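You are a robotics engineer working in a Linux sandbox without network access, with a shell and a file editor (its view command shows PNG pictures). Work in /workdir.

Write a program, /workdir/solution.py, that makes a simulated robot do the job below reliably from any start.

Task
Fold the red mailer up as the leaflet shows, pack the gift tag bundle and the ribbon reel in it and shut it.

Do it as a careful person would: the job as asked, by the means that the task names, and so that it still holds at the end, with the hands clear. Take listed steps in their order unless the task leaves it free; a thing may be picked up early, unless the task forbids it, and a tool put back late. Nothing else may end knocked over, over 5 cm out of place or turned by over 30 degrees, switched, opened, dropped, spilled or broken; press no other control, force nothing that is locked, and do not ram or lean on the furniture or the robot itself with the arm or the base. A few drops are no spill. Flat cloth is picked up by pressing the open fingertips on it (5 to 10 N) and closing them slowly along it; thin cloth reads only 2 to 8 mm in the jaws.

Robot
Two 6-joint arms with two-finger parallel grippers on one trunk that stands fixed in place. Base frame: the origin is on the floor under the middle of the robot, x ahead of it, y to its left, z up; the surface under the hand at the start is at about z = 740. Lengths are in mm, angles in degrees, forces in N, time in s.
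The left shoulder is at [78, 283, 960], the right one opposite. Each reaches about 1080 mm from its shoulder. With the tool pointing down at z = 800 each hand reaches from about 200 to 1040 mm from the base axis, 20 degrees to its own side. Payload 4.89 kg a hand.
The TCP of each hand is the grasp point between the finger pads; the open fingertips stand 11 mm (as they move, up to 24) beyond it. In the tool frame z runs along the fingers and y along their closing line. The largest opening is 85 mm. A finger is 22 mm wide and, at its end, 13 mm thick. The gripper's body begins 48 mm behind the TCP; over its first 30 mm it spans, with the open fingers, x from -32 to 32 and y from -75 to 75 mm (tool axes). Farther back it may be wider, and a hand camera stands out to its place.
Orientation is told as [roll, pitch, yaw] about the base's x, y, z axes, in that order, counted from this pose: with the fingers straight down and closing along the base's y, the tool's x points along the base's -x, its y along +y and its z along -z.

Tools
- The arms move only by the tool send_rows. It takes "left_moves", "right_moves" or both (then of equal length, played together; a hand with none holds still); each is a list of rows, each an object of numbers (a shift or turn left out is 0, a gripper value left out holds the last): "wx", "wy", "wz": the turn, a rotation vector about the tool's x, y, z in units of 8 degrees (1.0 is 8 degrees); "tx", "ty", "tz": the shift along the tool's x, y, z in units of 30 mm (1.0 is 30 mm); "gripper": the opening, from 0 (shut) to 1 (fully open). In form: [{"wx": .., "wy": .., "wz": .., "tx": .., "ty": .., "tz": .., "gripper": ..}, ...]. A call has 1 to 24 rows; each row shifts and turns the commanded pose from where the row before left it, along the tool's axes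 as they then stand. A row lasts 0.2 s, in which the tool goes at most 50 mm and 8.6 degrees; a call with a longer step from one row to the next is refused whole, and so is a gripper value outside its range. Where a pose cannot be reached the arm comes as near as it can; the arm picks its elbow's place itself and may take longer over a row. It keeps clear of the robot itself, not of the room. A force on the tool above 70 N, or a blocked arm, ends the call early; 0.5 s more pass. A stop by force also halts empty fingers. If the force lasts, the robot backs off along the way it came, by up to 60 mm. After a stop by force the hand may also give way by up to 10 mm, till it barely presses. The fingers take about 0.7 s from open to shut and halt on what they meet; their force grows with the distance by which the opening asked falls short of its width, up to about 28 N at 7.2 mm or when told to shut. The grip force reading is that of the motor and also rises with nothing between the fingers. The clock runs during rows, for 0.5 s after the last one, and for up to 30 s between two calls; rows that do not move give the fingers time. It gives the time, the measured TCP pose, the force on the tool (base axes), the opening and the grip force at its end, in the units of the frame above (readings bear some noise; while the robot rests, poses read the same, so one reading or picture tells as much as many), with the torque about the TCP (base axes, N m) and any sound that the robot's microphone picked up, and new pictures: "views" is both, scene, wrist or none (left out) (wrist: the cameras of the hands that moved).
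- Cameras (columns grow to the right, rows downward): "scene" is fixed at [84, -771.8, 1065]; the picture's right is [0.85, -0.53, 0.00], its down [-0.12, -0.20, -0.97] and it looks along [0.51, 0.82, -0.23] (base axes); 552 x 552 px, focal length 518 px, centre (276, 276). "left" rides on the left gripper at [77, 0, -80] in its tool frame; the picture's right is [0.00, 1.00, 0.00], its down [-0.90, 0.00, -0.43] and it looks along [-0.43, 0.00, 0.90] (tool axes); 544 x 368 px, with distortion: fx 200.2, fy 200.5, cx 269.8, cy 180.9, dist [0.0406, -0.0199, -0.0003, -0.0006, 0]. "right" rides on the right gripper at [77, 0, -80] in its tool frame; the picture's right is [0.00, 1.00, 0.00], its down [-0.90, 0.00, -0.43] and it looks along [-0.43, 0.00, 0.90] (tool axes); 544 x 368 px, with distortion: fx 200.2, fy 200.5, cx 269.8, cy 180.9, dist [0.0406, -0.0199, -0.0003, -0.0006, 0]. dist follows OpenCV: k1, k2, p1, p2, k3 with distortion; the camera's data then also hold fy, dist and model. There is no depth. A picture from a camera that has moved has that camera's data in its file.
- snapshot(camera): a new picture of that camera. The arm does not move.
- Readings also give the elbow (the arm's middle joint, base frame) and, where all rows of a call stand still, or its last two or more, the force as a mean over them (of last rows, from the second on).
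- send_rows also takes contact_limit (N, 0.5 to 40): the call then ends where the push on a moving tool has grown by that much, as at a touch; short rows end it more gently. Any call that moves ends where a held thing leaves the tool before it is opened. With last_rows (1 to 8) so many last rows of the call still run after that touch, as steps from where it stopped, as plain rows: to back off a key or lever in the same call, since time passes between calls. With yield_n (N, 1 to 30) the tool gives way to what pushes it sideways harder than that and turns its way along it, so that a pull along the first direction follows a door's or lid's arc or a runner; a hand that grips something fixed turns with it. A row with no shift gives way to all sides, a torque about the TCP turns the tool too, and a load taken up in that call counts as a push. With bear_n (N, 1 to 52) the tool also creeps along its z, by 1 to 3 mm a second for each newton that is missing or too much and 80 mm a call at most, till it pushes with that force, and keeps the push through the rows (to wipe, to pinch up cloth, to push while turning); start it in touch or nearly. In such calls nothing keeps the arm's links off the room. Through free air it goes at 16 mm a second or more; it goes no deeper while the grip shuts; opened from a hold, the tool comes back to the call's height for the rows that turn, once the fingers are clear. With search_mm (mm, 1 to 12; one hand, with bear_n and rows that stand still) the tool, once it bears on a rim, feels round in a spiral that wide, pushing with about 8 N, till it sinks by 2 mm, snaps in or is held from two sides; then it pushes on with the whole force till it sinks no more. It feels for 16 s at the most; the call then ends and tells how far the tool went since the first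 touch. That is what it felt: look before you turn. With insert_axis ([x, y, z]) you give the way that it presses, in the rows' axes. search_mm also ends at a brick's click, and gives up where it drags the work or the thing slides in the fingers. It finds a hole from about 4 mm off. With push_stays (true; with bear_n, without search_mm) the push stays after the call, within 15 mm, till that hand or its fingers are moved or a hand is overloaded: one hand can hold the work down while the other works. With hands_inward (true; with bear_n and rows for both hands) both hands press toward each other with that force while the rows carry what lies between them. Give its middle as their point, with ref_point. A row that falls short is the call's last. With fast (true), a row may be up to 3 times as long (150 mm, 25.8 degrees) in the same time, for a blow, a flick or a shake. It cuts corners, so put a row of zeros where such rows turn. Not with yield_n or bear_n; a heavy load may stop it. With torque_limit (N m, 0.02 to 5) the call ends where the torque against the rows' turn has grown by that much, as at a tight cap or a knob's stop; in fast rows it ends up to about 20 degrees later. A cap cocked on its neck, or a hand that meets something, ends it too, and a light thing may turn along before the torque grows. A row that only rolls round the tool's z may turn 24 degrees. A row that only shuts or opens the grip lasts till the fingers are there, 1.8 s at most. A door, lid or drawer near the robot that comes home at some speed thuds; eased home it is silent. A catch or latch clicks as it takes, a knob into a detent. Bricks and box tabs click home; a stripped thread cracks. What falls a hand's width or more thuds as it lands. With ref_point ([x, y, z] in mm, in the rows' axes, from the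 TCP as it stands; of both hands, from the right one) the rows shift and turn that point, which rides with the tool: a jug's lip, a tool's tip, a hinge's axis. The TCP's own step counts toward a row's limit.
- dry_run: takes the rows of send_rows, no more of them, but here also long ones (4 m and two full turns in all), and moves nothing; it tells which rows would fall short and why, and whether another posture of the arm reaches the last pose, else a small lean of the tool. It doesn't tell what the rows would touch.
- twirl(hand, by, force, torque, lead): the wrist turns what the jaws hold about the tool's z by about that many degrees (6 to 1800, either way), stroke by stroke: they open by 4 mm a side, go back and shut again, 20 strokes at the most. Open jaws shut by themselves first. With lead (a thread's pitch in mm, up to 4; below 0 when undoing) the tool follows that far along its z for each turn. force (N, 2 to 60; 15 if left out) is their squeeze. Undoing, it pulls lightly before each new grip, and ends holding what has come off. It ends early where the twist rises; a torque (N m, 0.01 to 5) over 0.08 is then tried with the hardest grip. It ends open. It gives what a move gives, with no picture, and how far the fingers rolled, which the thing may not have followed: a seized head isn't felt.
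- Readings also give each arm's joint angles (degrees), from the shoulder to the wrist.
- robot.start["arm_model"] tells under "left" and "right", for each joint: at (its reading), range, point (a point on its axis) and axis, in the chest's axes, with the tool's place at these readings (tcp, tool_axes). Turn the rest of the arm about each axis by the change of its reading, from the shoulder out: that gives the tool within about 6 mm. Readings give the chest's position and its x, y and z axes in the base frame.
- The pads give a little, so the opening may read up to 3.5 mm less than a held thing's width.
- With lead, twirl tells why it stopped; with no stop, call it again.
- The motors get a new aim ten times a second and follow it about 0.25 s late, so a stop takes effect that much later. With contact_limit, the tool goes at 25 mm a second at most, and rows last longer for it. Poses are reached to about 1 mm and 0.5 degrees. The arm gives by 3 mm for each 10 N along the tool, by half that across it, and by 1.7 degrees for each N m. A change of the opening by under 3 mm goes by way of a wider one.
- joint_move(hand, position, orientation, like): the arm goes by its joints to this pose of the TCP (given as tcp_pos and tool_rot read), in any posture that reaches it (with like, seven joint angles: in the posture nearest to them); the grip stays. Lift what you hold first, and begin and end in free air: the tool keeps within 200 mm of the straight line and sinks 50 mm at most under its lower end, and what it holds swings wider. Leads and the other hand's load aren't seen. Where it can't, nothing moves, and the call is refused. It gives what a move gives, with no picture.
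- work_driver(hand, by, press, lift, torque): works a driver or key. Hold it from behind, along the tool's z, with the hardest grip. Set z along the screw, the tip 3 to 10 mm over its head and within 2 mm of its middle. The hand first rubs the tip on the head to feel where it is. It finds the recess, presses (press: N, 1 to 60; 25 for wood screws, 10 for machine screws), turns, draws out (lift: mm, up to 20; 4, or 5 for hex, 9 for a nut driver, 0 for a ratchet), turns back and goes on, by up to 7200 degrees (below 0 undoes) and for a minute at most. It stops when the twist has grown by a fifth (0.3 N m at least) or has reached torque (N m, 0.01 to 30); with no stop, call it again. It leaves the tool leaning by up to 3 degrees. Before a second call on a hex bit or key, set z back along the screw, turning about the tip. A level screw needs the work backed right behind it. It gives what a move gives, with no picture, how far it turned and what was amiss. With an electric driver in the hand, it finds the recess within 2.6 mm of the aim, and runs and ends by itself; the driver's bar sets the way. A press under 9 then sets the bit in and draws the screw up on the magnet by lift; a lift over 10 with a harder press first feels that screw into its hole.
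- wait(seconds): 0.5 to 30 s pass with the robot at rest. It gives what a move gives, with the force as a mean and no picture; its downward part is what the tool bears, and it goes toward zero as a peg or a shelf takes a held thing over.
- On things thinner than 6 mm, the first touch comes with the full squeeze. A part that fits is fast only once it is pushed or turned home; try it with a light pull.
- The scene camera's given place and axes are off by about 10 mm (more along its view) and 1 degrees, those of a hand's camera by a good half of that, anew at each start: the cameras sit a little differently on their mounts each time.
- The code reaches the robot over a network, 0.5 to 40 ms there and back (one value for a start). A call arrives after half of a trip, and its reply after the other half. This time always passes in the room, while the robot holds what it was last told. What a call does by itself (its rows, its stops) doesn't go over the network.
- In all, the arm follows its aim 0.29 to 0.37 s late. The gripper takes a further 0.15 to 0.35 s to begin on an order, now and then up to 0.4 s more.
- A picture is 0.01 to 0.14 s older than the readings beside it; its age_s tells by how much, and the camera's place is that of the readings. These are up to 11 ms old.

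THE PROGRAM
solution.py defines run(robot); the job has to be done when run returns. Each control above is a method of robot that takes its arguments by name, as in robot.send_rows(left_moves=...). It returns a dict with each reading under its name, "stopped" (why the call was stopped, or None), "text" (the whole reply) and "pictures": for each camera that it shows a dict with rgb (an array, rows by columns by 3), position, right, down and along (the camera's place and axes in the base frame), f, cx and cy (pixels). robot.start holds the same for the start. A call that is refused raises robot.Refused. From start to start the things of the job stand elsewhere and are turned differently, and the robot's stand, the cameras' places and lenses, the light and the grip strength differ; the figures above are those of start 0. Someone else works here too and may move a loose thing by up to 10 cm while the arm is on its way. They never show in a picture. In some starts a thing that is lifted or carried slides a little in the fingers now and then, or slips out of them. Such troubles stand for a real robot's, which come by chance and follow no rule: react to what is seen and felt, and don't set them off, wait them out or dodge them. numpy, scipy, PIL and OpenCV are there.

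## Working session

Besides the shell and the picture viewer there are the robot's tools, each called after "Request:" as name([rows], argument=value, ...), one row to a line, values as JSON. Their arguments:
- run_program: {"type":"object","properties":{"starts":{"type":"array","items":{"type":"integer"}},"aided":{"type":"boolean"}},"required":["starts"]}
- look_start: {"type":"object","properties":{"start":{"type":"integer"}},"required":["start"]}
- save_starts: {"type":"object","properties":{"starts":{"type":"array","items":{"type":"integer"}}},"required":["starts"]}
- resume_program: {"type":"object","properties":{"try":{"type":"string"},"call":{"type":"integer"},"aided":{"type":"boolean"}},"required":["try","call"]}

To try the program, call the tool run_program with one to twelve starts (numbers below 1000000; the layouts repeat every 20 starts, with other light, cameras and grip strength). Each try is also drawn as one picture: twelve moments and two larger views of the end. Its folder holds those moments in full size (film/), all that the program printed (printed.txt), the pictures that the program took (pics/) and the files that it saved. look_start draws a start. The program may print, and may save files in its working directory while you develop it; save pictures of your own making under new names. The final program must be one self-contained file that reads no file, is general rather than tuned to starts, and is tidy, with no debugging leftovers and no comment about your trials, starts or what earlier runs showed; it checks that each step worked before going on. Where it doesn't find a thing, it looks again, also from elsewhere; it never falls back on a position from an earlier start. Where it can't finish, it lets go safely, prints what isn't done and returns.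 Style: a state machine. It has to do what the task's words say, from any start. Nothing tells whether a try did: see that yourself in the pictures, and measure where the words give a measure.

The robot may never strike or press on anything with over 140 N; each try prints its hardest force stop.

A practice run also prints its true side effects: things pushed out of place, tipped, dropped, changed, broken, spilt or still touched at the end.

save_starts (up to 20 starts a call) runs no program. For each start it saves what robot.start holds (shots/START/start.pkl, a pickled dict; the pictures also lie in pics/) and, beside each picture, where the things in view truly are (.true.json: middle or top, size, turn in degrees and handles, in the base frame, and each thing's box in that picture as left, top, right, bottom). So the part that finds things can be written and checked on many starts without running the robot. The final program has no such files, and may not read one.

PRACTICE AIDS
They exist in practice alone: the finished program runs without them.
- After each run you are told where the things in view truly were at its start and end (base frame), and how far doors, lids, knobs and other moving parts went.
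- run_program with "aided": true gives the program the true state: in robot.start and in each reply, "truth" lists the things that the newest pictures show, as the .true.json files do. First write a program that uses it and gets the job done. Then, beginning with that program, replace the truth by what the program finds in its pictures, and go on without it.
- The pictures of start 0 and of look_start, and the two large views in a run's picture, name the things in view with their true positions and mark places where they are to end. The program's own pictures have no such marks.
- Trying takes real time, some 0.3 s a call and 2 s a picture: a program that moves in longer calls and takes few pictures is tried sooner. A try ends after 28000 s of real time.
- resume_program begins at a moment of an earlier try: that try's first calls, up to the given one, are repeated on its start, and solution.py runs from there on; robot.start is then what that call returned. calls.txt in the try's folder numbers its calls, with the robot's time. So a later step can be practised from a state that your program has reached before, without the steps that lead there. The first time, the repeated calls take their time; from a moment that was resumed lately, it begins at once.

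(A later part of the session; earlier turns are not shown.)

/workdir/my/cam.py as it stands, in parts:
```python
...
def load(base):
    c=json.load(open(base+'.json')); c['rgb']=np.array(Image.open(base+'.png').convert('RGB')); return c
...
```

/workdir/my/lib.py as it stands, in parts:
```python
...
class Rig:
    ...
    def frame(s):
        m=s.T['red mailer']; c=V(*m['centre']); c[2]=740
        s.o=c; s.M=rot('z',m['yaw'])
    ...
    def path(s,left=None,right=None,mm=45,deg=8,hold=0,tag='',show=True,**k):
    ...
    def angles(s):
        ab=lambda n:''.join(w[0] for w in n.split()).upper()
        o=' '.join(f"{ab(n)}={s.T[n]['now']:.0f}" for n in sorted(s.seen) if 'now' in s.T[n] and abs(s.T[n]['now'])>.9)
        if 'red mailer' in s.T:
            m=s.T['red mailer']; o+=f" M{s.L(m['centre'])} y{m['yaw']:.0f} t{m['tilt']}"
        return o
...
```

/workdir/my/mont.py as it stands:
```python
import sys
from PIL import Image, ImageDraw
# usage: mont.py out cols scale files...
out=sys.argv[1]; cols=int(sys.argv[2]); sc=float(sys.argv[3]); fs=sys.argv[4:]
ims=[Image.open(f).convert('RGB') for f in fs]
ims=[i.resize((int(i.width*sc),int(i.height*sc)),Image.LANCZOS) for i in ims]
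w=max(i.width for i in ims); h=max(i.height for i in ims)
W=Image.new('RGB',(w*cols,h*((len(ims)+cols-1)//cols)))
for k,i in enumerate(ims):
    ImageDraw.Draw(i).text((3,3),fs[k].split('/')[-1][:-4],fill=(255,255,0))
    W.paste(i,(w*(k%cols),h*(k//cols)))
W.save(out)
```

Request:
resume_program(try="010_start17", call=1, aided=true)

```text
start 17: the program ran to its end; ended at 19 s after 10 calls; force stops 0; side effects: none; picture: runs/011_start17/film.png
truly, at the start (base frame, mm): red mailer middle [630.0, -1.0, 741.0], turned -81.0 degrees; gift tag bundle middle [768.0, 221.0, 748.0], turned 45.0 degrees; red mailer inside top [634.0, 0.0, 742.0], turned -81.0 degrees; ribbon reel middle [583.0, -248.0, 749.0], turned 157.0 degrees; red mailer left inner wall middle [604.0, 167.0, 741.0], turned to -0.0 degrees (shut 90.0, open 0.0); red mailer right inner wall middle [655.0, -170.0, 741.0], turned to -0.0 degrees (shut 90.0, open 0.0); red mailer left wall top middle [608.0, 138.0, 741.0], turned to -0.0 degrees (shut 90.0, open 0.0); red mailer right wall top middle [651.0, -140.0, 741.0], turned to -0.0 degrees (shut 90.0, open 0.0); red mailer left outer wall middle [613.0, 107.0, 741.0], turned to -0.0 degrees (shut 90.0, open 0.0); red mailer right outer wall middle [646.0, -109.0, 741.0], turned to -0.0 degrees (shut 90.0, open 0.0); red mailer left back ear middle [691.0, 110.0, 741.0], turned to 0.0 degrees (shut 90.0, open 0.0); red mailer left front ear middle [537.0, 87.0, 741.0], turned to -0.0 degrees (shut 90.0, open 0.0); red mailer right back ear middle [722.0, -89.0, 741.0], turned to 0.0 degrees (shut 90.0, open 0.0); red mailer right front ear middle [568.0, -112.0, 741.0], turned to -0.0 degrees (shut 90.0, open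 0.0); red mailer left lid wing middle [773.0, 115.0, 741.0], turned to 0.0 degrees (shut 90.0, open 0.0); red mailer right lid wing middle [801.0, -70.0, 741.0], turned to 0.0 degrees (shut 90.0, open 0.0)
truly, at the end (base frame, mm): red mailer middle [629.0, -1.0, 741.0], turned -80.0 degrees; gift tag bundle middle [768.0, 221.0, 748.0], turned 45.0 degrees; red mailer inside top [633.0, -1.0, 742.0], turned -80.0 degrees; ribbon reel middle [583.0, -248.0, 749.0], turned 157.0 degrees; red mailer left wall top middle [604.0, 137.0, 741.0], turned to -0.2 degrees (shut 90.0, open 0.0); red mailer right wall top middle [654.0, -139.0, 741.0], turned to -0.2 degrees (shut 90.0, open 0.0); red mailer left inner wall middle [598.0, 166.0, 741.0], turned to 0.2 degrees (shut 90.0, open 0.0); red mailer right inner wall middle [659.0, -169.0, 741.0], turned to 0.2 degrees (shut 90.0, open 0.0); red mailer left outer wall middle [609.0, 106.0, 741.0], turned to -0.0 degrees (shut 90.0, open 0.0); red mailer right outer wall middle [648.0, -109.0, 741.0], turned to -0.0 degrees (shut 90.0, open 0.0); red mailer right front ear middle [570.0, -114.0, 741.0], turned to 0.3 degrees (shut 90.0, open 0.0); red mailer left front ear middle [534.0, 84.0, 741.0], turned to 0.1 degrees (shut 90.0, open 0.0); red mailer left back ear middle [687.0, 111.0, 741.0], turned to 0.0 degrees (shut 90.0, open 0.0); red mailer right back ear middle [723.0, -86.0, 741.0], turned to 0.3 degrees (shut 90.0, open 0.0); red mailer front wall middle [551.0, -16.0, 741.0], turned to 0.4 degrees (shut 90.0, open 0.0); red mailer back wall middle [707.0, 13.0, 741.0], turned to -0.0 degrees (shut 90.0, open 0.0)
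truly, parts that move: red mailer left inner wall turns from 90 (shut) to 0 (open) degrees: -0 at the start, -0 to 0.6 on the way, 0.2 at the end; red mailer right inner wall turns from 90 (shut) to 0 (open) degrees: -0 at the start, -0 to 0.2 on the way, 0.2 at the end; red mailer left wall top turns from 90 (shut) to 0 (open) degrees: -0 at the start, -0.5 to -0 on the way, -0.2 at the end; red mailer right wall top turns from 90 (shut) to 0 (open) degrees: -0 at the start, -0.2 to -0 on the way, -0.2 at the end; red mailer left outer wall turns from 90 (shut) to 0 (open) degrees: -0 at the start, -0.1 to -0 on the way, -0 at the end; red mailer right outer wall turns from 90 (shut) to 0 (open) degrees: -0 at the start, -0 to 0.1 on the way, -0 at the end; red mailer left back ear turns from 90 (shut) to 0 (open) degrees: 0 at the start, 0 to 0 on the way, 0 at the end; red mailer left front ear turns from 90 (shut) to 0 (open) degrees: -0 at the start, -0 to 0.1 on the way, 0.1 at the end
#2 6s press | L tip[-0.5 42.6  1.3] F[-1.7 -2.   7.7] o0  M[0. 0. 1.] y-81 t0
#3 7s drag -40 | L tip[-0.9  6.1  1.3] F[ 0.6  4.5 11.3] o0 ERR4  M[  0.5 -22.4   1. ] y-81 t0
#4 8s drag +20 | L tip[-0.5 22.1  1.5] F[ 0.1 -4.8 11. ] o0 ERR3  M[  1.8 -14.5   1. ] y-81 t0
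#7 13s both | L tip[-149.4   -0.     1.2] F[-0.7 -1.3  6. ] o0 | R tip[148.1   0.    1.4] F[ 0.2 -1.8  6. ] o0  M[0. 0. 1.] y-81 t0
#8 15s turn -30 | L tip[-130.3   74.3    1.2] F[-2.8 -6.1 15.7] o0 | R tip[128.7 -74.9   1.3] F[1.8 1.5 4.4] o0  M[ 3.7 10.6  1. ] y-100 t0
#9 18s turn 0 | L tip[-149.8    1.9    1.5] F[0.5 3.5 7.5] o0 | R tip[148.9  -2.2   1.3] F[ 0.7 -3.5  7.3] o0  M[-0.9 13.3  1. ] y-80 t0
#10 19s up | L tip[-150.     0.7   28.3] F[-0.2  0.6 -0.6] o0 | R tip[148.7  -2.2  29. ] F[-0.  -0.1 -0.9] o0  M[-1.9 13.5  1. ] y-80 t0
```

```bash
cd /workdir; ls runs/010_start17/pics | grep png | tr '\n' ' '; python3 my/mont.py my/a.png 3 1 $(ls runs/010_start17/pics/00[1-9]_*.png); cat runs/009_start17/printed.txt | cut -c1-150 | head -24; python3 -c "import matplotlib" 
```

```text
000_left.png 000_right.png 000_scene.png 001_left.png 001_right.png 001_scene.png 002_left.png 003_left.png 005_left.png 008_right.png 009_right.png 011_right.png     zero [-0.08, -0.13, 0.08] 74.4 [ 28.8 -86.4  35.4]
    at 100 [0.0, -0.62, 0.19] 98.6 [ 24.7 -55.4  47.5]
    rest [-0.06, -0.14, 0.02] 74.5 [ 25.8 -85.3  40.5]
    at 120 [-0.23, -0.79, 0.47] 118.6 [ 25.8 -41.1  41.6]
    rest [-0.1, -0.31, -0.03] 74.5 [ 25.1 -85.3  41.4]
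    at 150 [0.77, -3.51, 2.5] 145.7 [ 26.3 -24.1  27. ]
    rest [0.05, -0.15, 0.09] 83.0 [ 25.9 -85.3  40.8]
    at 150 [-0.34, -2.04, 2.94] 146.4 [ 25.4 -23.4  26.5]
    rest [-0.1, -0.09, -0.21] 87.5 [ 25.4 -86.   40.6]
    at 165 [0.24, -5.46, 10.35] 158.7 [ 25.1 -18.4  17.7]
    rest [0.16, -0.18, -0.09] 93.2 [ 25.7 -82.   44. ]
    at 176 [-0.51, -2.71, 11.86] 167.2 [ 25.5 -16.   11.1]
    rest [0.05, 0.01, -0.07] 99.1 [ 25.  -87.2  39.2]
    back to 80 [0.3, 0.91, 0.74] 76.1 [ 24.1 -47.   45.9]
    rest [0.03, -0.06, 0.02] 79.9 [ 25.8 -10.   46.4]
    back to 65 [0.07, 0.76, 0.08] 54.0 [ 25.6 -59.   43.9]
    rest [0.06, -0.1, 0.05] 78.5 [25.8 -8.7 46.6]
    back to 50 [0.1, 0.94, 0.49] 40.5 [ 25.8 -68.4  37.5]
    rest [0.1, 0.32, -0.11] 68.8 [ 24.5 -10.6  47.9]
    back to 30 [-0.22, 0.39, 0.32] 28.8 [ 25.9 -78.2  26.1]
    rest [-0.03, 0.03, 0.06] 56.2 [ 25.6 -10.3  47.9]
    back to 10 [-0.11, -0.25, 0.64] 13.1 [ 24.3 -83.6  12.2]
    rest [-0.01, -0.2, 0.16] 39.2 [ 25.8 -10.2  47.4]
#25 236s end | L tip[-59.3  79.1   7.6] F[ 0.  -0.5 19.5] o0 ERR5 | R tip[ 25.8 -10.2  47.4] F[-0.  -0.2  0.2] o0 ERR3 FW=39 RFE=-4 M[0.2 1.  1. ] y-7Traceback (most recent call last):
  File "<string>", line 1, in <module>
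    import matplotlib
ModuleNotFoundError: No module named 'matplotlib'
```

View /workdir/my/a.png

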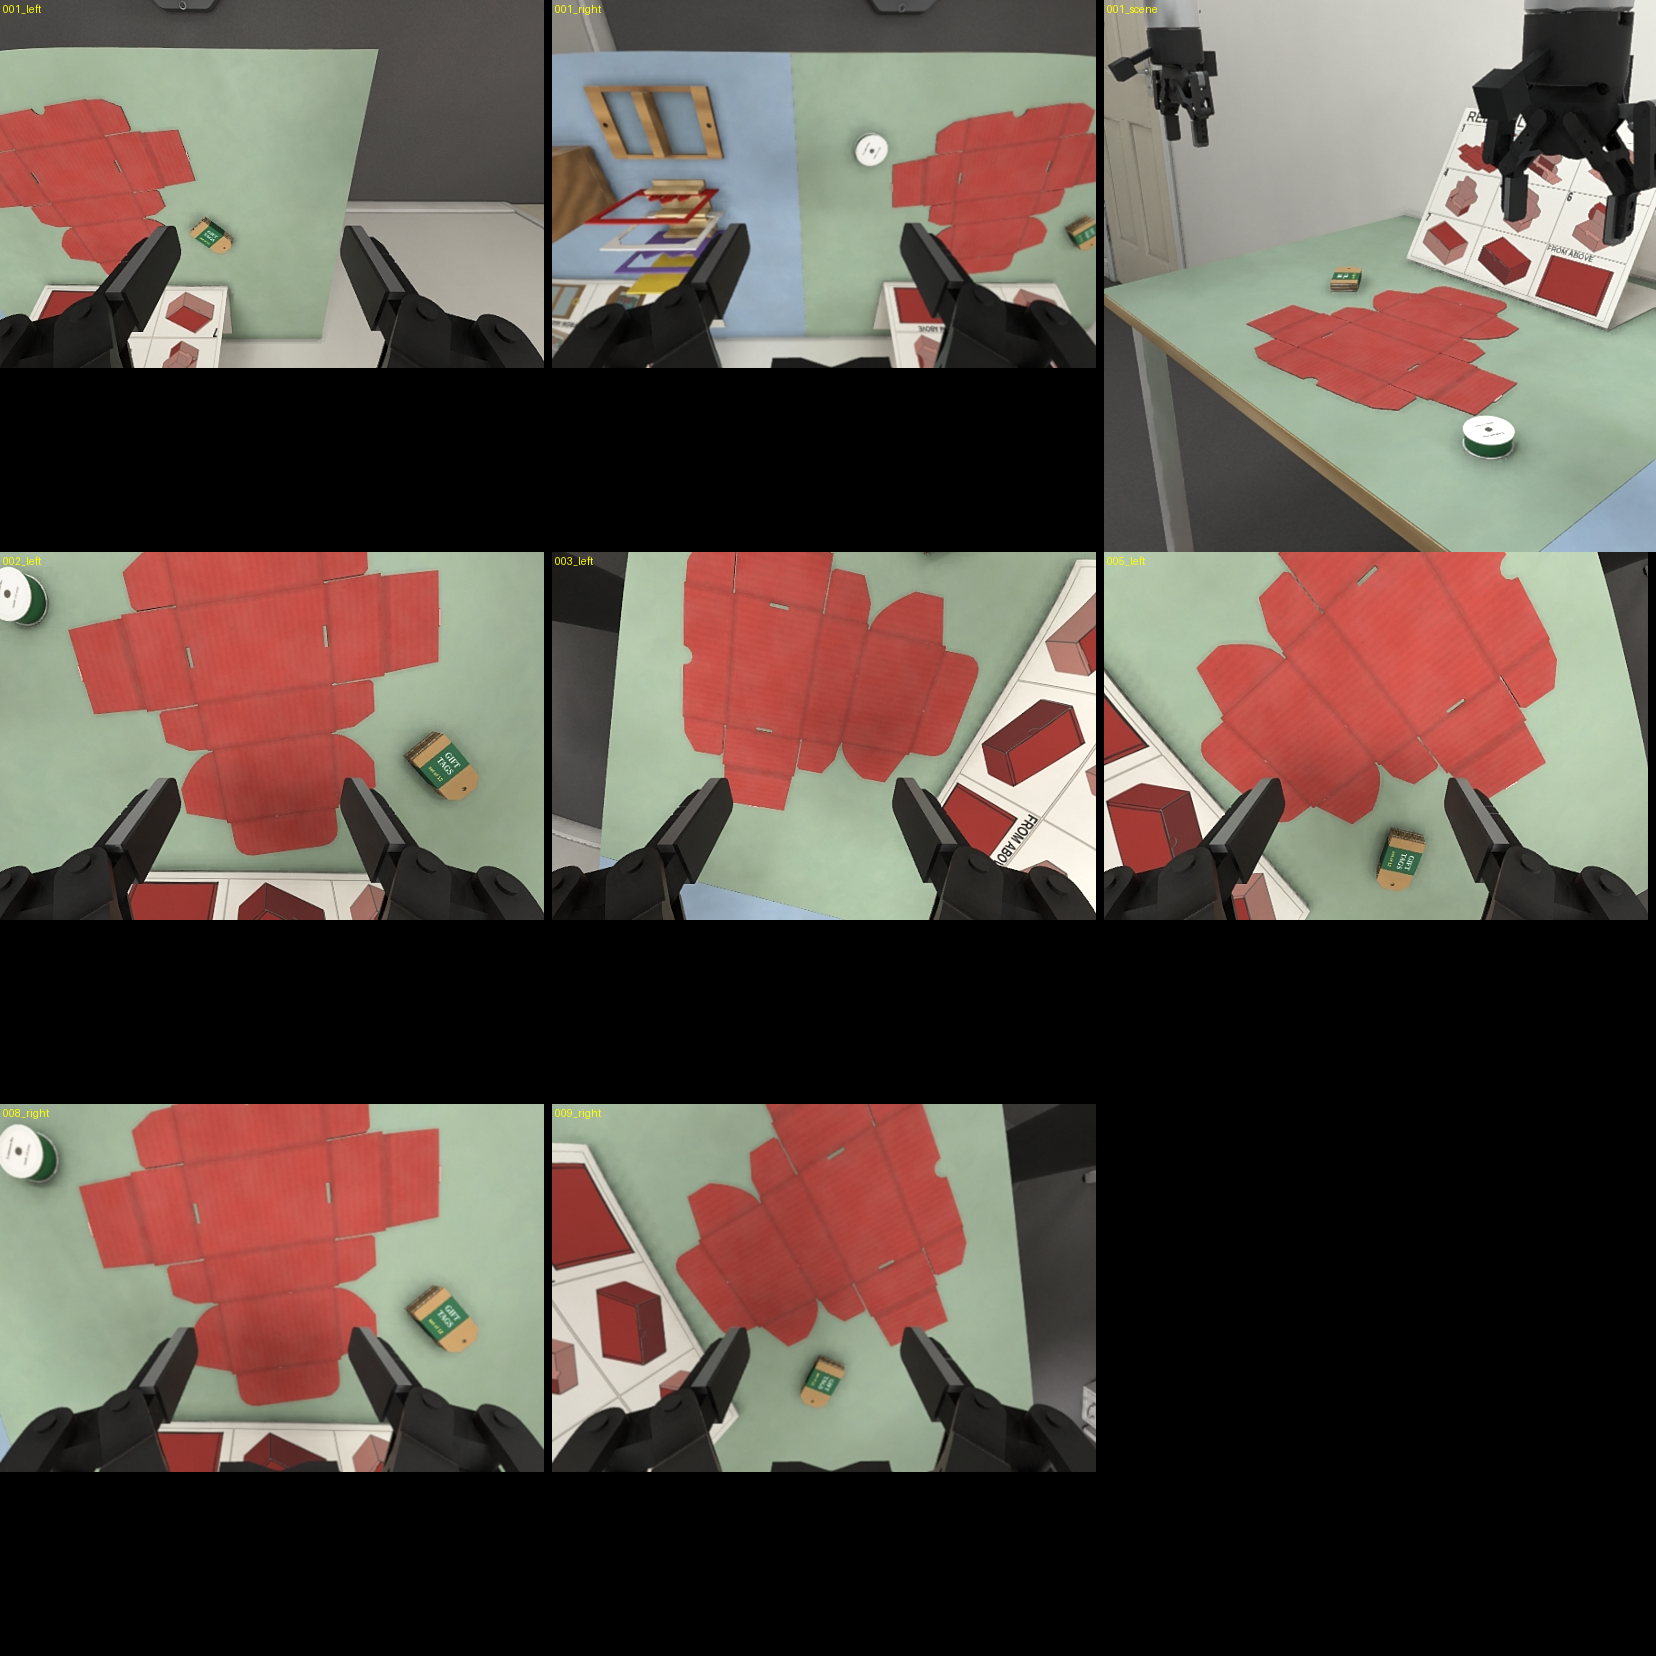

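```bash
mkdir -p /workdir/src; cd /workdir; cat > src/a_geom.py <<'E'
import cv2
import numpy as np
from scipy.spatial.transform import Rotation

HANDS = ("left", "right")
SIDE = {"left": -1, "right": 1}


def vec(*values):
    return np.array(values, float)


def turn(axis, degrees):
    axis = np.eye(3)["xyz".index(axis)] if isinstance(axis, str) else np.asarray(axis, float)
    return Rotation.from_rotvec(axis / np.linalg.norm(axis) * np.radians(degrees)).as_matrix()


def heading(degrees):
    return vec(np.cos(np.radians(degrees)), np.sin(np.radians(degrees)), 0)


def wrap(degrees):
    return (degrees + 180) % 360 - 180


# ---------------------------------------------------------------- the mailer
# Mailer frame: origin on the table under the middle of the base, X to the right, Y toward the lid.
CARD = 1.6
WALL_Y, SIDE_X, EAR_X, TOP_X, INNER_X, LID_Y, WING_X, FLAP_Y = 50.9, 80.9, 78.5, 137.9, 142.7, 108.3, 72.5, 207.8


def symmetric(half):
    return half + [(-x, y) for x, y in reversed(half)]


def panel_table():
    """name -> (parent, point on the crease, crease axis, outline of the flat panel)"""
    ear = [(EAR_X, 52.5), (121, 52.5), (125, 57), (125, 90), (100.5, 104.5), (EAR_X, 106)]
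    wing = [(WING_X, 110.5), (81, 112), (89, 115.5), (97, 121), (105, 129), (113, 140), (121.5, 153), (121.5, 186),
            (WING_X, 202.5)]
    notch = [(0, -96.8), (7.4, -99.9), (10.5, -107.3)]
    table = {
        "base": (None, None, None, symmetric([(SIDE_X, -WALL_Y), (SIDE_X, WALL_Y)])),
        "front": ("base", (0, -WALL_Y), (-1, 0), symmetric(notch + [(EAR_X, -107.3), (EAR_X, -WALL_Y)])[:-1]),
        "back": ("base", (0, WALL_Y), (1, 0), symmetric([(EAR_X, WALL_Y), (EAR_X, LID_Y)])),
        "lid": ("back", (0, LID_Y), (1, 0), symmetric([(WING_X, LID_Y), (WING_X, FLAP_Y)])),
        "flap": ("lid", (0, FLAP_Y), (1, 0), symmetric([(68, FLAP_Y), (68, 236), (65, 247), (57, 255), (46, 258)])),
    }
    for hand, s in SIDE.items():
        def add(name, parent, x, outline):
            table[f"{hand} {name}"] = (parent, (s * x, 0), (0, -s), [(s * px, py) for px, py in outline])
        add("front ear", "front", EAR_X, [(x, -y) for x, y in ear])
        add("back ear", "back", EAR_X, ear)
        add("outer", "base", SIDE_X, [(SIDE_X, -51.5), (TOP_X, -51.5), (TOP_X, 51.5), (SIDE_X, 51.5)])
        add("top", f"{hand} outer", TOP_X, [(TOP_X, -51.5), (INNER_X, -51.5), (INNER_X, 51.5), (TOP_X, 51.5)])
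        add("inner", f"{hand} top", INNER_X, [(INNER_X, -48.5), (197.5, -45.5), (197.5, 45.5), (INNER_X, 48.5)])
        add("wing", "lid", WING_X, wing)
    return table


PANELS = panel_table()


def panel_frames(angles):
    """name -> (R, t): takes a point of the flat blank to where the folds put it, in the mailer frame."""
    frames = {"base": (np.eye(3), np.zeros(3))}
    for name, (parent, point, axis, _) in PANELS.items():
        if parent:
            R, t = frames[parent]
            fold, pivot = turn((*axis, 0), angles.get(name, 0)), vec(*point, CARD / 2)
            frames[name] = (R @ fold, t + R @ (pivot - fold @ pivot))
    return frames
E
cat > my/bundle.py <<'E'
import sys; sys.path+=['src','my']
from a_geom import *
from cam import load
from scipy.optimize import least_squares
from scipy.ndimage import map_coordinates
np.set_printoptions(precision=2,suppress=True,linewidth=200)
def proj(c,m,P):
    A=np.array([c['right'],c['down'],c['along']]).T
    u,_,vt=np.linalg.svd(A); A=u@vt
    p=np.array(c['position'])+A@m[:3]; A=A@Rotation.from_rotvec(np.radians(m[3:6])).as_matrix()
    d=(P-p)@A; x,y=d[:,0]/d[:,2],d[:,1]/d[:,2]
    k1,k2,p1,p2,k3=c['dist']; r2=x*x+y*y; f=1+k1*r2+k2*r2*r2
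    x,y=x*f+2*p1*x*y+p2*(r2+2*x*x),y*f+p1*(r2+2*y*y)+2*p2*x*y
    return np.stack([c['f']*(1+m[6]/100)*x+c['cx']+m[7],c['fy']*(1+m[6]/100)*y+c['cy']+m[8]],-1),r2
half=np.array([(10.5,-107.3),(78.5,-107.3),(78.5,-106),(100.5,-104.5),(125,-90),(125,-57),(121,-52.5),(127,-51.5),(142.7,-51.5),(142.7,-48.5),(197.5,-45.5),(197.5,45.5),(142.7,48.5),(142.7,51.5),(127,51.5),(121,52.5),(125,57),(125,90),(100.5,104.5),(86,105.5),(84,113),(89,115.5),(97,121),(105,129),(113,140),(121.5,153),(121.5,186),(73,202.5),(68,210),(68,236),(65,247),(57,255),(46,258),(0,258)])
segs=[i for i in range(len(half)-1) if i not in(1,6,8,12,14,19,27)]
S=[]
for i in segs:
    L=np.linalg.norm(half[i+1]-half[i]); n=max(2,int(L/3))
    for t in (np.arange(n)+.5)/n:
        if min(t,1-t)*L<1.4: continue
        if i==10 and abs(t-.5)*L<12: continue
        for s in(1,-1): S.append((i,t,s))
S=np.array(S); I=S[:,0].astype(int)
def pts(h):
    P=h[I]+(h[I+1]-h[I])*S[:,1:2]; d=h[I+1]-h[I]; N=np.c_[d[:,1],-d[:,0]]/np.linalg.norm(d,axis=1)[:,None]
    sg=np.c_[S[:,2],np.ones(len(S))]; return P*sg,N*sg
import glob
views=[(load(f[:-4]),0,0 if 'left' in f else 1) for f in sorted(glob.glob('runs/010_start17/pics/0*t.png')) if '/000' not in f and '/001' not in f]
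views+=[(load(f'runs/002_start15/pics/00{i}_left'),1,2) for i in(5,7,8,9)]
def unpack(x):
    return x[:6].reshape(2,3),x[6:33].reshape(3,9),half+x[33:].reshape(-1,2)
def W(pose,P):
    return np.c_[P,np.full(len(P),1.6)]@turn('z',pose[2]).T+[pose[0],pose[1],740]
x=np.r_[630,-1,-81,592,114,-73,np.zeros(27),np.zeros(half.size)]
INTR=float(sys.argv[1]) if len(sys.argv)>1 else 1000
for it,rng in enumerate((16,12,8,5,4,3,3)):
    poses,M,h=unpack(x); P,N=pts(h); obs=[]
    for c,b,k in views:
        q,r2=proj(c,M[k],W(poses[b],P)); q2,_=proj(c,M[k],W(poses[b],P+N)); d=h[I+1]-h[I]
        T=np.c_[-N[:,1],N[:,0]]; t=proj(c,M[k],W(poses[b],P+T))[0]-q; n=np.c_[t[:,1],-t[:,0]]; n/=np.linalg.norm(n,axis=1)[:,None]; n*=np.sign((n*(q2-q)).sum(1))[:,None]
        im=c['rgb'].astype(float); ts=np.arange(-rng-3,rng+3.01,.5); Q=q[:,None]+ts[None,:,None]*n[:,None]
        pr=lambda a:map_coordinates(a,[Q[...,1],Q[...,0]],order=1,cval=np.nan)
        red=pr(im[...,0]-im[...,1]); G=pr(im[...,1]); R=pr(im[...,0])
        g=red[:,:-4]-red[:,4:]; j=np.nan_to_num(g[:,4:-4]).argmax(1)+6; a=np.arange(len(q))
        hi,lo=red[a,j-6],red[a,j+6]
        ok=(hi>60)&(lo<5)&(G[a,j+6]>R[a,j+6]+4)&(G[a,j+6]>90)&(r2<1.6)
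        w=np.stack([red[a,j+o] for o in range(-5,6)],1); fr=((w-lo[:,None])/(hi-lo+1e-9)[:,None]).sum(1)
        e=ts[j]+(fr-5.5)*.5; ok&=np.isfinite(e)
        obs.append((ok,q+e[:,None]*n,n))
    def res(x,raw=False):
        poses,M,h=unpack(x); P,N=pts(h); r=[]
        for (c,b,k),(ok,o,n) in zip(views,obs): r.append(((proj(c,M[k],W(poses[b],P))[0]-o)*n).sum(1)[ok])
        if raw: return r
        return np.r_[np.concatenate(r),(M*[.05,.05,.05,.3,.3,.3,INTR,INTR,INTR]).ravel(),x[33:]*(100 if it<3 else .3)]
    x=least_squares(res,x,loss='soft_l1',f_scale=.4,x_scale='jac',max_nfev=15).x
    print(it,[(len(r),round(float(np.std(r)),2)) for r in res(x,True)])
poses,M,h=unpack(x); print(poses); print(M); print(np.round(h,1).tolist())
import pickle; pickle.dump((poses,M),open('my/bundle.pkl','wb'))
# rectified mean
s=4; U,Vv=np.meshgrid(np.arange(0,210,1/s),np.arange(265,-115,-1/s)); acc=0; wt=0
for c,b,k in views:
    for sg in(1,-1):
        q,r2=proj(c,M[k],W(poses[b],np.c_[sg*U.ravel(),Vv.ravel()])); q=q.reshape(*U.shape,2).astype(np.float32)
        im=cv2.remap(c['rgb'],q[...,0],q[...,1],cv2.INTER_CUBIC).astype(float)
        w=(cv2.erode((im.max(2)>110).astype(np.uint8),np.ones((25,25)))>0)*(r2.reshape(U.shape)<1.5)*(np.abs(np.gradient(q[...,0])[1]*np.gradient(q[...,1])[0]-np.gradient(q[...,0])[0]*np.gradient(q[...,1])[1])*16)**2+1e-6
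        acc=acc+im*w[...,None]; wt=wt+w
im=(acc/wt[...,None]).astype(np.uint8); cv2.imwrite('my/mean.png',im[...,::-1])
for a in range(0,210,10): cv2.line(im,(a*s,0),(a*s,6),(0,0,0)); cv2.putText(im,str(a),(a*s-8,18),0,.33,(0,0,0))
for a in range(-110,265,10): cv2.line(im,(0,(265-a)*s),(6,(265-a)*s),(0,0,0)); cv2.putText(im,str(a),(8,(265-a)*s+4),0,.33,(0,0,0))
for p in h: cv2.circle(im,(int(round(p[0]*s)),int(round((265-p[1])*s))),2,(0,0,255),-1)
cv2.imwrite('my/a.png',im[...,::-1])
E
time python3 my/bundle.py 0.3 | tail -7;  python3 my/bundle.py 1000 | tail -7
```

```text
6 [(343, 0.3), (334, 0.26), (281, 0.24), (338, 0.31), (328, 0.24), (305, 0.28), (376, 0.17), (275, 0.27), (180, 0.26), (141, 0.38)]
[[629.42   0.24 -81.59]
 [622.01 118.98 -73.17]]
[[  6.77   2.21  13.83   0.2    0.2    0.07  -1.39   1.08   0.94]
 [ -1.54   3.78   4.71   0.24   0.27   0.29  -0.86   0.32   1.66]
 [-13.09  31.59   7.31   0.03  -0.07  -0.34   0.21  -0.17  -0.73]]
[[10.5, -108.3], [78.5, -108.3], [78.6, -106.9], [100.7, -105.3], [125.5, -90.8], [125.5, -57.8], [120.7, -52.7], [127.2, -52.9], [142.5, -50.1], [142.7, -48.9], [198.4, -46.0], [198.3, 45.6], [142.7, 48.6], [142.4, 49.1], [127.2, 52.6], [120.8, 52.7], [125.3, 57.6], [125.3, 90.4], [100.5, 104.8], [86.0, 105.8], [84.0, 113.0], [89.1, 115.3], [97.0, 121.0], [105.0, 129.0], [113.5, 139.9], [121.3, 152.4], [121.3, 185.8], [73.2, 203.2], [68.3, 210.0], [68.4, 237.6], [66.3, 247.4], [57.8, 256.5], [46.9, 259.3], [-0.0, 259.4]]
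6 [(346, 0.28), (334, 0.36), (282, 0.28), (337, 0.3), (329, 0.37), (305, 0.35), (375, 0.2), (275, 0.28), (179, 0.26), (140, 0.39)]
[[629.5    0.17 -81.54]
 [610.18 126.59 -73.2 ]]
[[ 5.44  1.01 10.82  0.15  0.23  0.03 -0.    0.    0.  ]
 [-1.76  2.03  2.98  0.27  0.26  0.24 -0.    0.    0.  ]
 [-2.27 23.28  5.25 -0.03 -0.07 -0.3   0.   -0.   -0.  ]]
[[10.5, -108.3], [78.5, -108.2], [78.5, -106.8], [100.6, -105.2], [125.5, -90.8], [125.5, -57.7], [120.8, -52.7], [127.2, -52.9], [142.5, -49.9], [142.7, -48.8], [198.4, -46.0], [198.3, 45.6], [142.7, 48.6], [142.4, 49.1], [127.2, 52.7], [120.8, 52.7], [125.4, 57.7], [125.3, 90.4], [100.5, 104.8], [86.0, 105.8], [84.0, 113.0], [89.1, 115.3], [97.0, 121.0], [105.0, 129.0], [113.5, 139.8], [121.4, 152.4], [121.4, 185.7], [73.2, 203.1], [68.3, 210.0], [68.3, 237.3], [66.2, 247.3], [57.5, 256.5], [46.8, 259.2], [-0.0, 259.2]]
real	1m16.809s
user	1m20.084s
sys	0m3.140s
```

View /workdir/my/a.png

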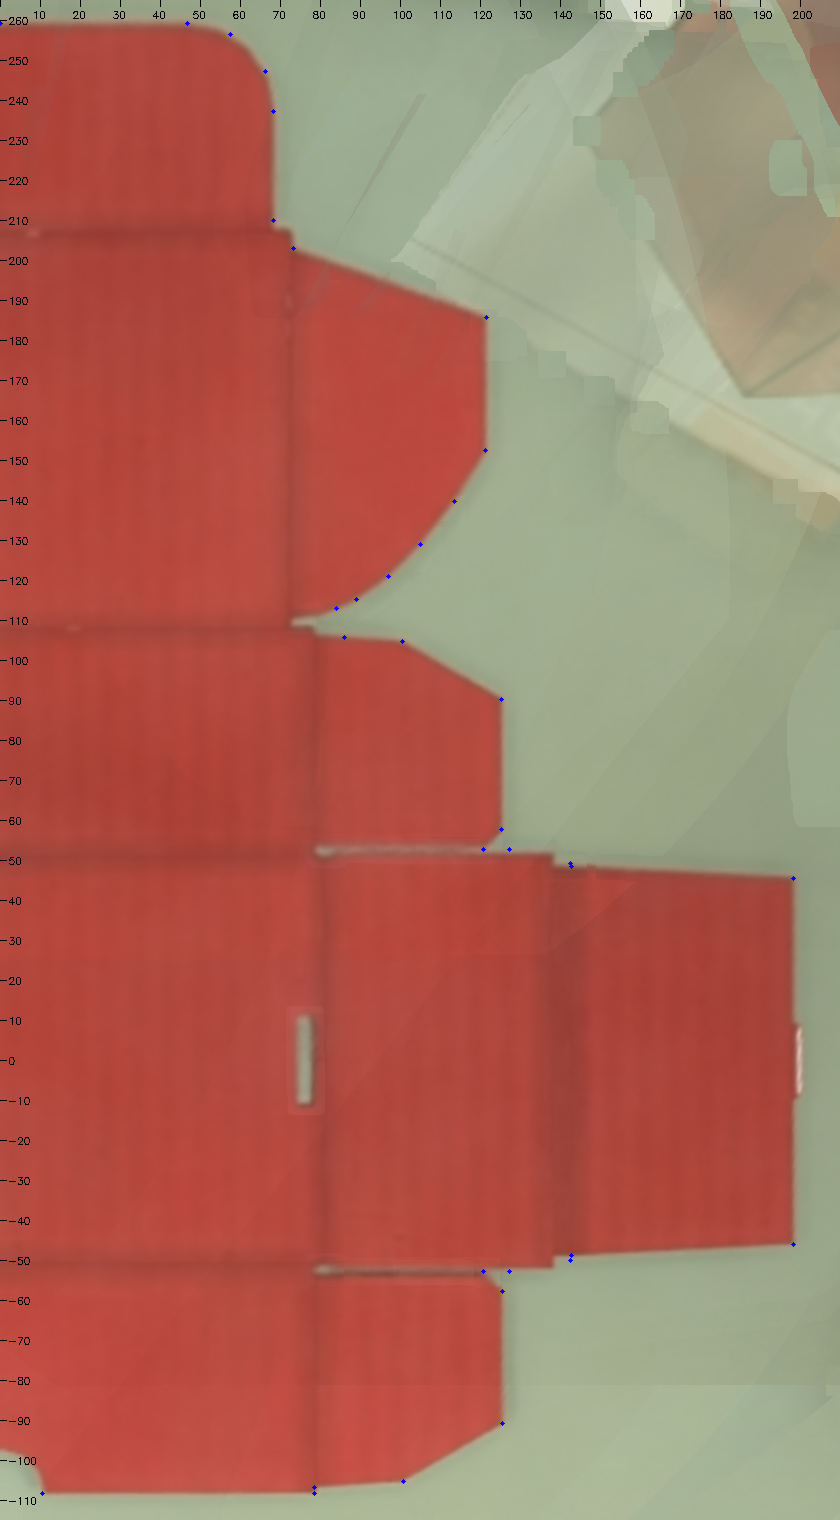

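```bash
cd /workdir; cat > src/a_geom.py <<'E'
from collections import namedtuple

import cv2
import numpy as np
from scipy.ndimage import map_coordinates
from scipy.spatial.transform import Rotation

HANDS = ("left", "right")
SIDE = {"left": -1, "right": 1}
OTHER = {"left": "right", "right": "left"}


def vec(*values):
    return np.array(values, float)


def sin(degrees):
    return np.sin(np.radians(degrees))


def cos(degrees):
    return np.cos(np.radians(degrees))


def wrap(degrees):
    return (degrees + 180) % 360 - 180


def turn(axis, degrees):
    axis = np.eye(3)["xyz".index(axis)] if isinstance(axis, str) else vec(*axis)
    return cv2.Rodrigues(axis / np.linalg.norm(axis) * np.radians(degrees))[0]


# ------------------------------------------------------------------------------------------------ the mailer
# Mailer frame: origin on the table under the middle of the base, X to the right, Y toward the lid, Z up.
CARD = 1.6
WALL_Y, LID_Y, FLAP_Y = 50.9, 108.3, 207.8
SIDE_X, TOP_X, INNER_X, EDGE_X = 80.9, 137.9, 142.7, 198.3
EAR_X, WING_X, WING_EDGE_X = 78.5, 72.5, 121.4


def panel_table():
    """name -> (parent, point on the crease, crease axis, outline in the flat blank)"""
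    def symmetric(half):
        return half + [(-x, y) for x, y in reversed(half) if x]

    ear = [(EAR_X, 52.7), (120.8, 52.7), (125.4, 57.7), (125.4, 90.6), (100.5, 105), (EAR_X, 106.6)]
    wing = [(WING_X, 110.5), (81, 112), (89, 115.3), (97, 121), (105, 129), (113.5, 140), (WING_EDGE_X, 152.4),
            (WING_EDGE_X, 185.8), (WING_X, 203.3)]
    front = [(0, -97.5), (7.4, -100.6), (10.5, -108.2), (EAR_X, -108.2), (EAR_X, -WALL_Y)]
    flap = [(68.3, FLAP_Y), (68.3, 237.3), (66.2, 247.3), (57.5, 256.5), (46.8, 259.2)]
    table = {
        "base": (None, None, None, symmetric([(SIDE_X, -WALL_Y), (SIDE_X, WALL_Y)])),
        "front": ("base", (0, -WALL_Y), (-1, 0), symmetric(front)),
        "back": ("base", (0, WALL_Y), (1, 0), symmetric([(EAR_X, WALL_Y), (EAR_X, LID_Y)])),
        "lid": ("back", (0, LID_Y), (1, 0), symmetric([(WING_X, LID_Y), (WING_X, FLAP_Y)])),
        "flap": ("lid", (0, FLAP_Y), (1, 0), symmetric(flap)),
    }
    for hand, s in SIDE.items():
        for name, parent, outline in (
                ("front ear", "front", [(x, -y) for x, y in ear]),
                ("back ear", "back", ear),
                ("outer", "base", [(SIDE_X, -52.2), (TOP_X, -52.2), (TOP_X, 52.2), (SIDE_X, 52.2)]),
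                ("top", f"{hand} outer", [(TOP_X, -48.8), (INNER_X, -48.8), (INNER_X, 48.8), (TOP_X, 48.8)]),
                ("inner", f"{hand} top", [(INNER_X, -48.7), (EDGE_X, -45.8), (EDGE_X, 45.8), (INNER_X, 48.7)]),
                ("wing", "lid", wing)):
            table[f"{hand} {name}"] = (parent, (s * outline[0][0], 0), (0, -s), [(s * x, y) for x, y in outline])
    return table


PANELS = panel_table()


class Mailer:
    """Where the mailer is (x, y, z, yaw) and how far each of its creases is folded, in degrees."""

    def __init__(self, x, y, z, yaw):
        self.state = {"x": x, "y": y, "z": z, "yaw": yaw, **{name: 0.0 for name in PANELS if name != "base"}}

    def __getitem__(self, key):
        return self.state[key]

    def but(self, changes):
        other = Mailer(0, 0, 0, 0)
        other.state = {**self.state, **changes}
        return other

    @property
    def origin(self):
        return vec(self["x"], self["y"], self["z"])

    @property
    def axes(self):
        return turn("z", self["yaw"])

    def to_world(self, points):
        return np.asarray(points, float) @ self.axes.T + self.origin

    def to_local(self, points):
        return (np.asarray(points, float) - self.origin) @ self.axes

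    def frames(self):
        """name -> (R, t), which take a point of the flat blank to where it now is in the base frame."""
        frames = {"base": (self.axes, self.origin)}
        for name, (parent, point, axis, _) in PANELS.items():
            if parent:
                R, t = frames[parent]
                fold, pivot = turn((*axis, 0), self[name]), vec(*point, CARD / 2)
                frames[name] = (R @ fold, t + R @ (pivot - fold @ pivot))
        return frames

    def outlines(self):
        return {name: np.array([(x, y, CARD / 2) for x, y in PANELS[name][3]]) @ R.T + t
                for name, (R, t) in self.frames().items()}
E
cat > src/b_vision.py <<'E'


# ------------------------------------------------------------------------------------------------ seeing
MAX_SLANT = 1.65  # squared tangent of the widest angle at which the lens model is trusted


class View:
    """A hand camera's picture. `mount` (3 shifts in mm, 3 turns in degrees) corrects the camera's given pose."""

    def __init__(self, hand, picture, mount):
        self.hand, self.picture = hand, picture
        self.rgb = np.asarray(picture["rgb"], np.float32)
        self.remount(mount)

    def remount(self, mount):
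        u, _, vt = np.linalg.svd(np.array([self.picture[key] for key in ("right", "down", "along")], float).T)
        self.position = vec(*self.picture["position"]) + u @ vt @ mount[:3]
        self.axes = u @ vt @ cv2.Rodrigues(np.radians(mount[3:]))[0]

    def project(self, points):
        """Pixels of base-frame points, and whether each is in the picture."""
        c = self.picture
        local = (np.asarray(points, float) - self.position) @ self.axes
        depth = np.maximum(local[..., 2], 1)
        x, y = local[..., 0] / depth, local[..., 1] / depth
        slant = x * x + y * y
        k1, k2, p1, p2, k3 = c.get("dist", np.zeros(5))
        r2 = np.minimum(slant, 2.2)
        radial = 1 + r2 * (k1 + r2 * (k2 + r2 * k3))
        u = c["f"] * (x * radial + 2 * p1 * x * y + p2 * (r2 + 2 * x * x)) + c["cx"]
        v = c.get("fy", c["f"]) * (y * radial + p1 * (r2 + 2 * y * y) + 2 * p2 * x * y) + c["cy"]
        rows, columns = self.rgb.shape[:2]
        seen = (slant < MAX_SLANT) & (u > 1) & (u < columns - 2) & (v > 1) & (v < rows - 2)
        return np.stack([u, v], -1), seen

    def colours(self, pixels):
        return np.stack([map_coordinates(self.rgb[..., i], [pixels[..., 1], pixels[..., 0]], order=1, mode="nearest")
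                         for i in range(3)], -1)

    def colours_at(self, points):
        pixels, seen = self.project(points)
        return self.colours(pixels), seen


def redness(rgb):
    return (rgb[..., 0] - rgb[..., 1]) / (rgb[..., 0] + rgb[..., 1] + 20)


def is_red(rgb):
    return (redness(rgb) > 0.33) & (rgb[..., 2] < 1.25 * rgb[..., 1] + 12)


def is_mat(rgb):
    r, g, b = np.moveaxis(rgb, -1, 0)
    return (g > 55) & (g > 1.07 * b) & (g > 0.99 * r) & (g < 1.5 * r)


class Ground:
    """A grid over the table plane, on which pictures from several places are laid together."""
    CELL = 3.0
    CORNER = vec(150, -750)

    def __init__(self, z):
        xs, ys = self.CORNER[0] + np.arange(350) * self.CELL, self.CORNER[1] + np.arange(500) * self.CELL
        self.points = np.stack([*np.meshgrid(xs, ys, indexing="ij"), np.full((len(xs), len(ys)), z)], -1)

    def pixels(self, points):
        """Base-frame points as OpenCV points of the grid."""
        return np.round((np.asarray(points)[..., :2] - self.CORNER) / self.CELL).astype(np.int32)[..., ::-1].copy()


def find_blank(views, z):
    """The flat blank's rough pose: where its shape best covers the red that is seen on the table plane."""
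    ground = Ground(z)
    red = other = 0
    for view in views:
        rgb, seen = view.colours_at(ground.points)
        red, other = red + (seen & is_red(rgb)), other + (seen & ~is_red(rgb) & (rgb.max(-1) > 90))
    evidence = ((red - other) / np.maximum(red + other, 1)).astype(np.float32)
    half, best = 100, (0.55, None)
    for yaw in range(-180, 180, 4):
        shape = np.zeros((2 * half + 1,) * 2, np.uint8)
        for outline in Mailer(0, 0, 0, yaw).outlines().values():
            cv2.fillPoly(shape, [np.round(outline[:, 1::-1] / ground.CELL + half).astype(np.int32)], 1)
        border = cv2.dilate(shape, np.ones((11, 11), np.uint8)) - shape
        core = shape - cv2.erode(shape, np.ones((11, 11), np.uint8))
        kernel = (shape / shape.sum() + core / core.sum() - border / border.sum()).astype(np.float32) / 3
        score = cv2.filter2D(evidence, -1, kernel, borderType=cv2.BORDER_CONSTANT)
        cell = np.unravel_index(score.argmax(), score.shape)
        if score[cell] > best[0]:
            best = (score[cell], Mailer(*ground.points[cell], yaw))
    return best[1]


def edge_table():
    """Points along the panels' outlines in the flat blank: panel name, point and outward normal of each."""
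    names, points, normals = [], [], []
    for name, (_, _, _, outline) in PANELS.items():
        corners = np.array([(x, y, CARD / 2) for x, y in outline])
        sense = np.sign(cv2.contourArea(corners[:, :2].astype(np.float32), oriented=True))
        for a, b in zip(corners, np.roll(corners, -1, 0)):
            length = np.linalg.norm(b - a)
            count = int(length / 4)
            for along in (np.arange(count) + 0.5) / max(count, 1):
                point = a + (b - a) * along
                if not (abs(point[0]) > EDGE_X - 1 and abs(point[1]) < 12):
                    names.append(name)
                    points.append(point)
                    normals.append(sense * np.cross(b - a, (0, 0, 1)) / length)
    return np.array(names), np.array(points), np.array(normals)


EDGE_PANELS, EDGE_POINTS, EDGE_NORMALS = edge_table()
EDGES_OF = {name: np.flatnonzero(EDGE_PANELS == name) for name in PANELS}


def edges(mailer):
    """The outline points in the base frame, with their outward normals and their panels' normals."""
    points, outward, faces = np.empty((3, *EDGE_POINTS.shape))
    for name, (R, t) in mailer.frames().items():
        own = EDGES_OF[name]
        points[own], outward[own], faces[own] = EDGE_POINTS[own] @ R.T + t, EDGE_NORMALS[own] @ R.T, R[:, 2]
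    return points, outward, faces


def silhouette(view, mailer):
    mask = np.zeros(view.rgb.shape[:2], np.uint8)
    for outline in mailer.outlines().values():
        dense = np.concatenate([np.linspace(a, b, 6) for a, b in zip(outline, np.roll(outline, -1, 0))])
        cv2.fillPoly(mask, [np.round(np.clip(view.project(dense)[0], -2000, 2000) * 8).astype(np.int32)], 1, shift=3)
    return mask


Match = namedtuple("Match", "index lift pixel normal")


def match_edges(view, mailer, reach):
    """Pairs points of the mailer's silhouette with the red border seen within `reach` pixels of each."""
    points, outward, faces = edges(mailer)
    lift = np.sign(((view.position - points) * faces).sum(1))[:, None] * CARD / 2
    points = points + lift * faces
    pixel, seen = view.project(points)
    tangent = view.project(points + np.cross(faces, outward))[0] - pixel
    normal = tangent[:, ::-1] * (1, -1) / (np.linalg.norm(tangent, axis=1)[:, None] + 1e-9)
    normal *= np.sign(((view.project(points + outward)[0] - pixel) * normal).sum(1))[:, None]
    mask = silhouette(view, mailer)

    def covered(offset):
        return map_coordinates(mask, (pixel + offset * normal).T[::-1], order=0, mode="nearest") > 0

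    index = np.flatnonzero(seen & covered(-3) & ~covered(2) & ~covered(4))
    steps = np.arange(-reach - 3, reach + 3.1, 0.5)
    rgb = view.colours(pixel[index, None] + steps[:, None] * normal[index, None])
    red, each = rgb[..., 0] - rgb[..., 1], np.arange(len(index))
    drop = (red[:, 4:-8] - red[:, 8:-4]) * (is_red(rgb[:, :-12]) & (redness(rgb[:, 12:]) < 0.1))
    at = (drop * (1 - 0.4 * np.abs(steps[6:-6]) / reach)).argmax(1) + 6
    inside, outside = red[each, at - 6], red[each, at + 6]
    share = sum(red[each, at + k] - outside for k in range(-5, 6)) / np.maximum(inside - outside, 1)
    found = pixel[index] + (steps[at] + (share - 5.5) / 2)[:, None] * normal[index]
    good = (drop[each, at - 6] > 15) & (rgb[each, at + 6, 1] > 1.25 * rgb[each, at - 6, 1] + 8)
    return Match(index[good], lift[index[good]], found[good], normal[index[good]])


def fit_mailer(views, mailer, spread, mounts=None, reaches=(14, 10, 7, 5, 4, 3, 3)):
    """Fits the values named in `spread` (name -> how far it may be off) to the pictures, and `mounts` if given.

    Returns the fitted mailer and the number of edge points that agree with it."""
    keys, hands = list(spread), list(mounts or ())
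    start = np.concatenate([[mailer[key] for key in keys], *(mounts[hand] for hand in hands)])
    prior = 1 / np.concatenate([list(spread.values()), [6, 6, 6, 0.7, 0.7, 0.7] * len(hands)])

    def apply(values):
        for hand, mount in zip(hands, values[len(keys):].reshape(-1, 6)):
            mounts[hand] = mount.copy()
        for view in views if hands else ():
            view.remount(mounts[view.hand])
        return mailer.but(dict(zip(keys, values)))

    def errors(values):
        points, _, faces = edges(apply(values))
        return np.concatenate([((view.project(points[m.index] + m.lift * faces[m.index])[0] - m.pixel) * m.normal).sum(1)
                               for view, m in zip(views, matches)])

    values = start.copy()
    for reach in reaches:
        matches = [match_edges(view, apply(values), reach) for view in views]
        error = errors(values)
        slope = np.stack([(errors(values + 0.01 * unit) - error) / 0.01 for unit in np.eye(len(values))], 1)
        step = np.zeros(len(values))
        for _ in range(8):
            weight = 1 / (1 + ((error + slope @ step) / (reach / 4)) ** 2)
            step = -np.linalg.solve(slope.T @ (slope * weight[:, None]) + np.diag(prior ** 2),
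                                    slope.T @ (error * weight) + prior ** 2 * (values - start))
        values = values + step
    agreeing = int((np.abs(errors(values)) < 1.2).sum())
    return apply(values), agreeing
E
cat > my/mod.py <<'E'
import glob,os,sys,json
import numpy as np
from PIL import Image
np.set_printoptions(precision=2,suppress=True,linewidth=200)
exec(compile(''.join(open(f).read() for f in sorted(glob.glob('/workdir/src/[a-d]_*.py'))),'src','exec'))
def pic(base):
    base=base[:-4] if base.endswith('.png') else base
    c=json.load(open(base+'.json')); c['rgb']=np.array(Image.open(base+'.png').convert('RGB')); return c
def view(f,mounts=None):
    h='left' if 'left' in os.path.basename(f) else 'right'
    return View(h,pic(f),np.array(mounts[h]) if mounts else np.zeros(6))
def overlay(v,m,s=2):
    im=cv2.resize(v.rgb.astype(np.uint8),None,fx=s,fy=s,interpolation=cv2.INTER_CUBIC)
    p,ok=v.project(edges(m)[0])
    for q in p[ok]: cv2.circle(im,tuple(np.round((q+.5)*s-.5).astype(int).tolist()),1,(0,255,255),-1)
    return im
def save(ims,cols=2,f='/workdir/my/a.png'):
    ims=list(ims); H=max(i.shape[0] for i in ims); W=max(i.shape[1] for i in ims)
    ims=[np.pad(i,((0,H-i.shape[0]),(0,W-i.shape[1]),(0,0))) for i in ims]
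    while len(ims)%cols: ims.append(ims[0]*0)
    Image.fromarray(np.vstack([np.hstack(ims[i:i+cols]) for i in range(0,len(ims),cols)])).save(f)
E
cat > my/t1.py <<'E'
exec(open('/workdir/my/mod.py').read())
import time
fs=sorted(glob.glob('runs/010_start17/pics/0*t.png'))
t=time.time(); m=find_blank([view(f) for f in fs[2:4]],740); print(m.origin,m['yaw'],time.time()-t)
for sel in(fs[4:],fs[4:7],fs[7:],fs[2:]):
    vs=[view(f) for f in sel]; mounts={h:np.zeros(6) for h in {v.hand for v in vs}}
    t=time.time(); m2,n=fit_mailer(vs,m,dict(x=20,y=20,yaw=5),mounts,reaches=(20,14,10,7,5,4,3,3)); print(m2.origin,round(m2['yaw'],2),n,mounts,round(time.time()-t,1))
for v in vs:
    m3,n=fit_mailer([v],m2,dict(x=20,y=20,yaw=5)); print(v.hand,m3.origin,round(m3['yaw'],2),n)
for s in range(20):
    vs=[view(f'shots/{s}/pics/000_{h}') for h in HANDS]; m=find_blank(vs,740)
    T=[t for c in('left','right','scene') for t in json.load(open(f'shots/{s}/pics/000_{c}.true.json'))['things'] if t['name']=='red mailer'][0]
    print(s,m and (m.origin-T['centre'],wrap(m['yaw']-T['yaw'])),end='; ')
E
python3 my/t1.py
```

```text
[630. -15. 740.] -80 4.03972864151001
[629.42   0.02 740.  ] -81.42 1523 {'left': array([ 5.33,  1.13, 10.85,  0.18,  0.27, -0.08]), 'right': array([-1.75,  2.21,  3.02,  0.3 ,  0.29,  0.13])} 2.2
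[629.59  -0.66 740.  ] -81.25 769 {'left': array([ 4.97,  0.74, 10.76,  0.1 ,  0.31, -0.22])} 1.1
[629.15   0.78 740.  ] -81.53 764 {'right': array([-1.66,  1.41,  2.85,  0.19,  0.3 ,  0.22])} 1.2
[629.41  -0.03 740.  ] -81.35 1927 {'left': array([ 5.86,  0.73, 10.76,  0.1 ,  0.2 , -0.2 ]), 'right': array([-2.25,  1.66,  2.89,  0.19,  0.39,  0.1 ])} 3.1
left [629.29  -0.08 740.  ] -81.3 189
right [629.26   0.1  740.  ] -81.44 219
left [629.47  -0.4  740.  ] -81.27 265
left [629.83  -0.47 740.  ] -81.33 267
left [629.36  -0.46 740.  ] -81.29 231
right [629.38   0.43 740.  ] -81.38 260
right [629.51   0.81 740.  ] -81.39 260
right [629.07   0.33 740.  ] -81.42 244
0 (array([ 4., 16., -2.]), -1.0); 1 (array([ 1., -8., -1.]), -1.0); 2 (array([  0., -10.,  -1.]), 0.0); 3 (array([-4., -4., -1.]), 0.0); 4 (array([-3., -5., -1.]), 3.0); 5 None; 6 (array([-1., -1., -1.]), 0.0); 7 (array([-4., -2., -1.]), 2.0); 8 (array([-3.,  3., -1.]), 0.0); 9 (array([-2.,  9., -1.]), 0.0); 10 (array([-7., -6., -1.]), 0.0); 11 (array([-2., -2., -1.]), 0.0); 12 None; 13 (array([ 2., -6., -1.]), 1.0); 14 (array([ 4.,  1., -1.]), -1.0); 15 (array([-1.,  3., -1.]), 1.0); 16 (array([-8.,  2., -1.]), -1.0); 17 (array([  0., -14.,  -1.]), 1.0); 18 (array([ 4.,  1., -1.]), 0.0); 19 None; 
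```

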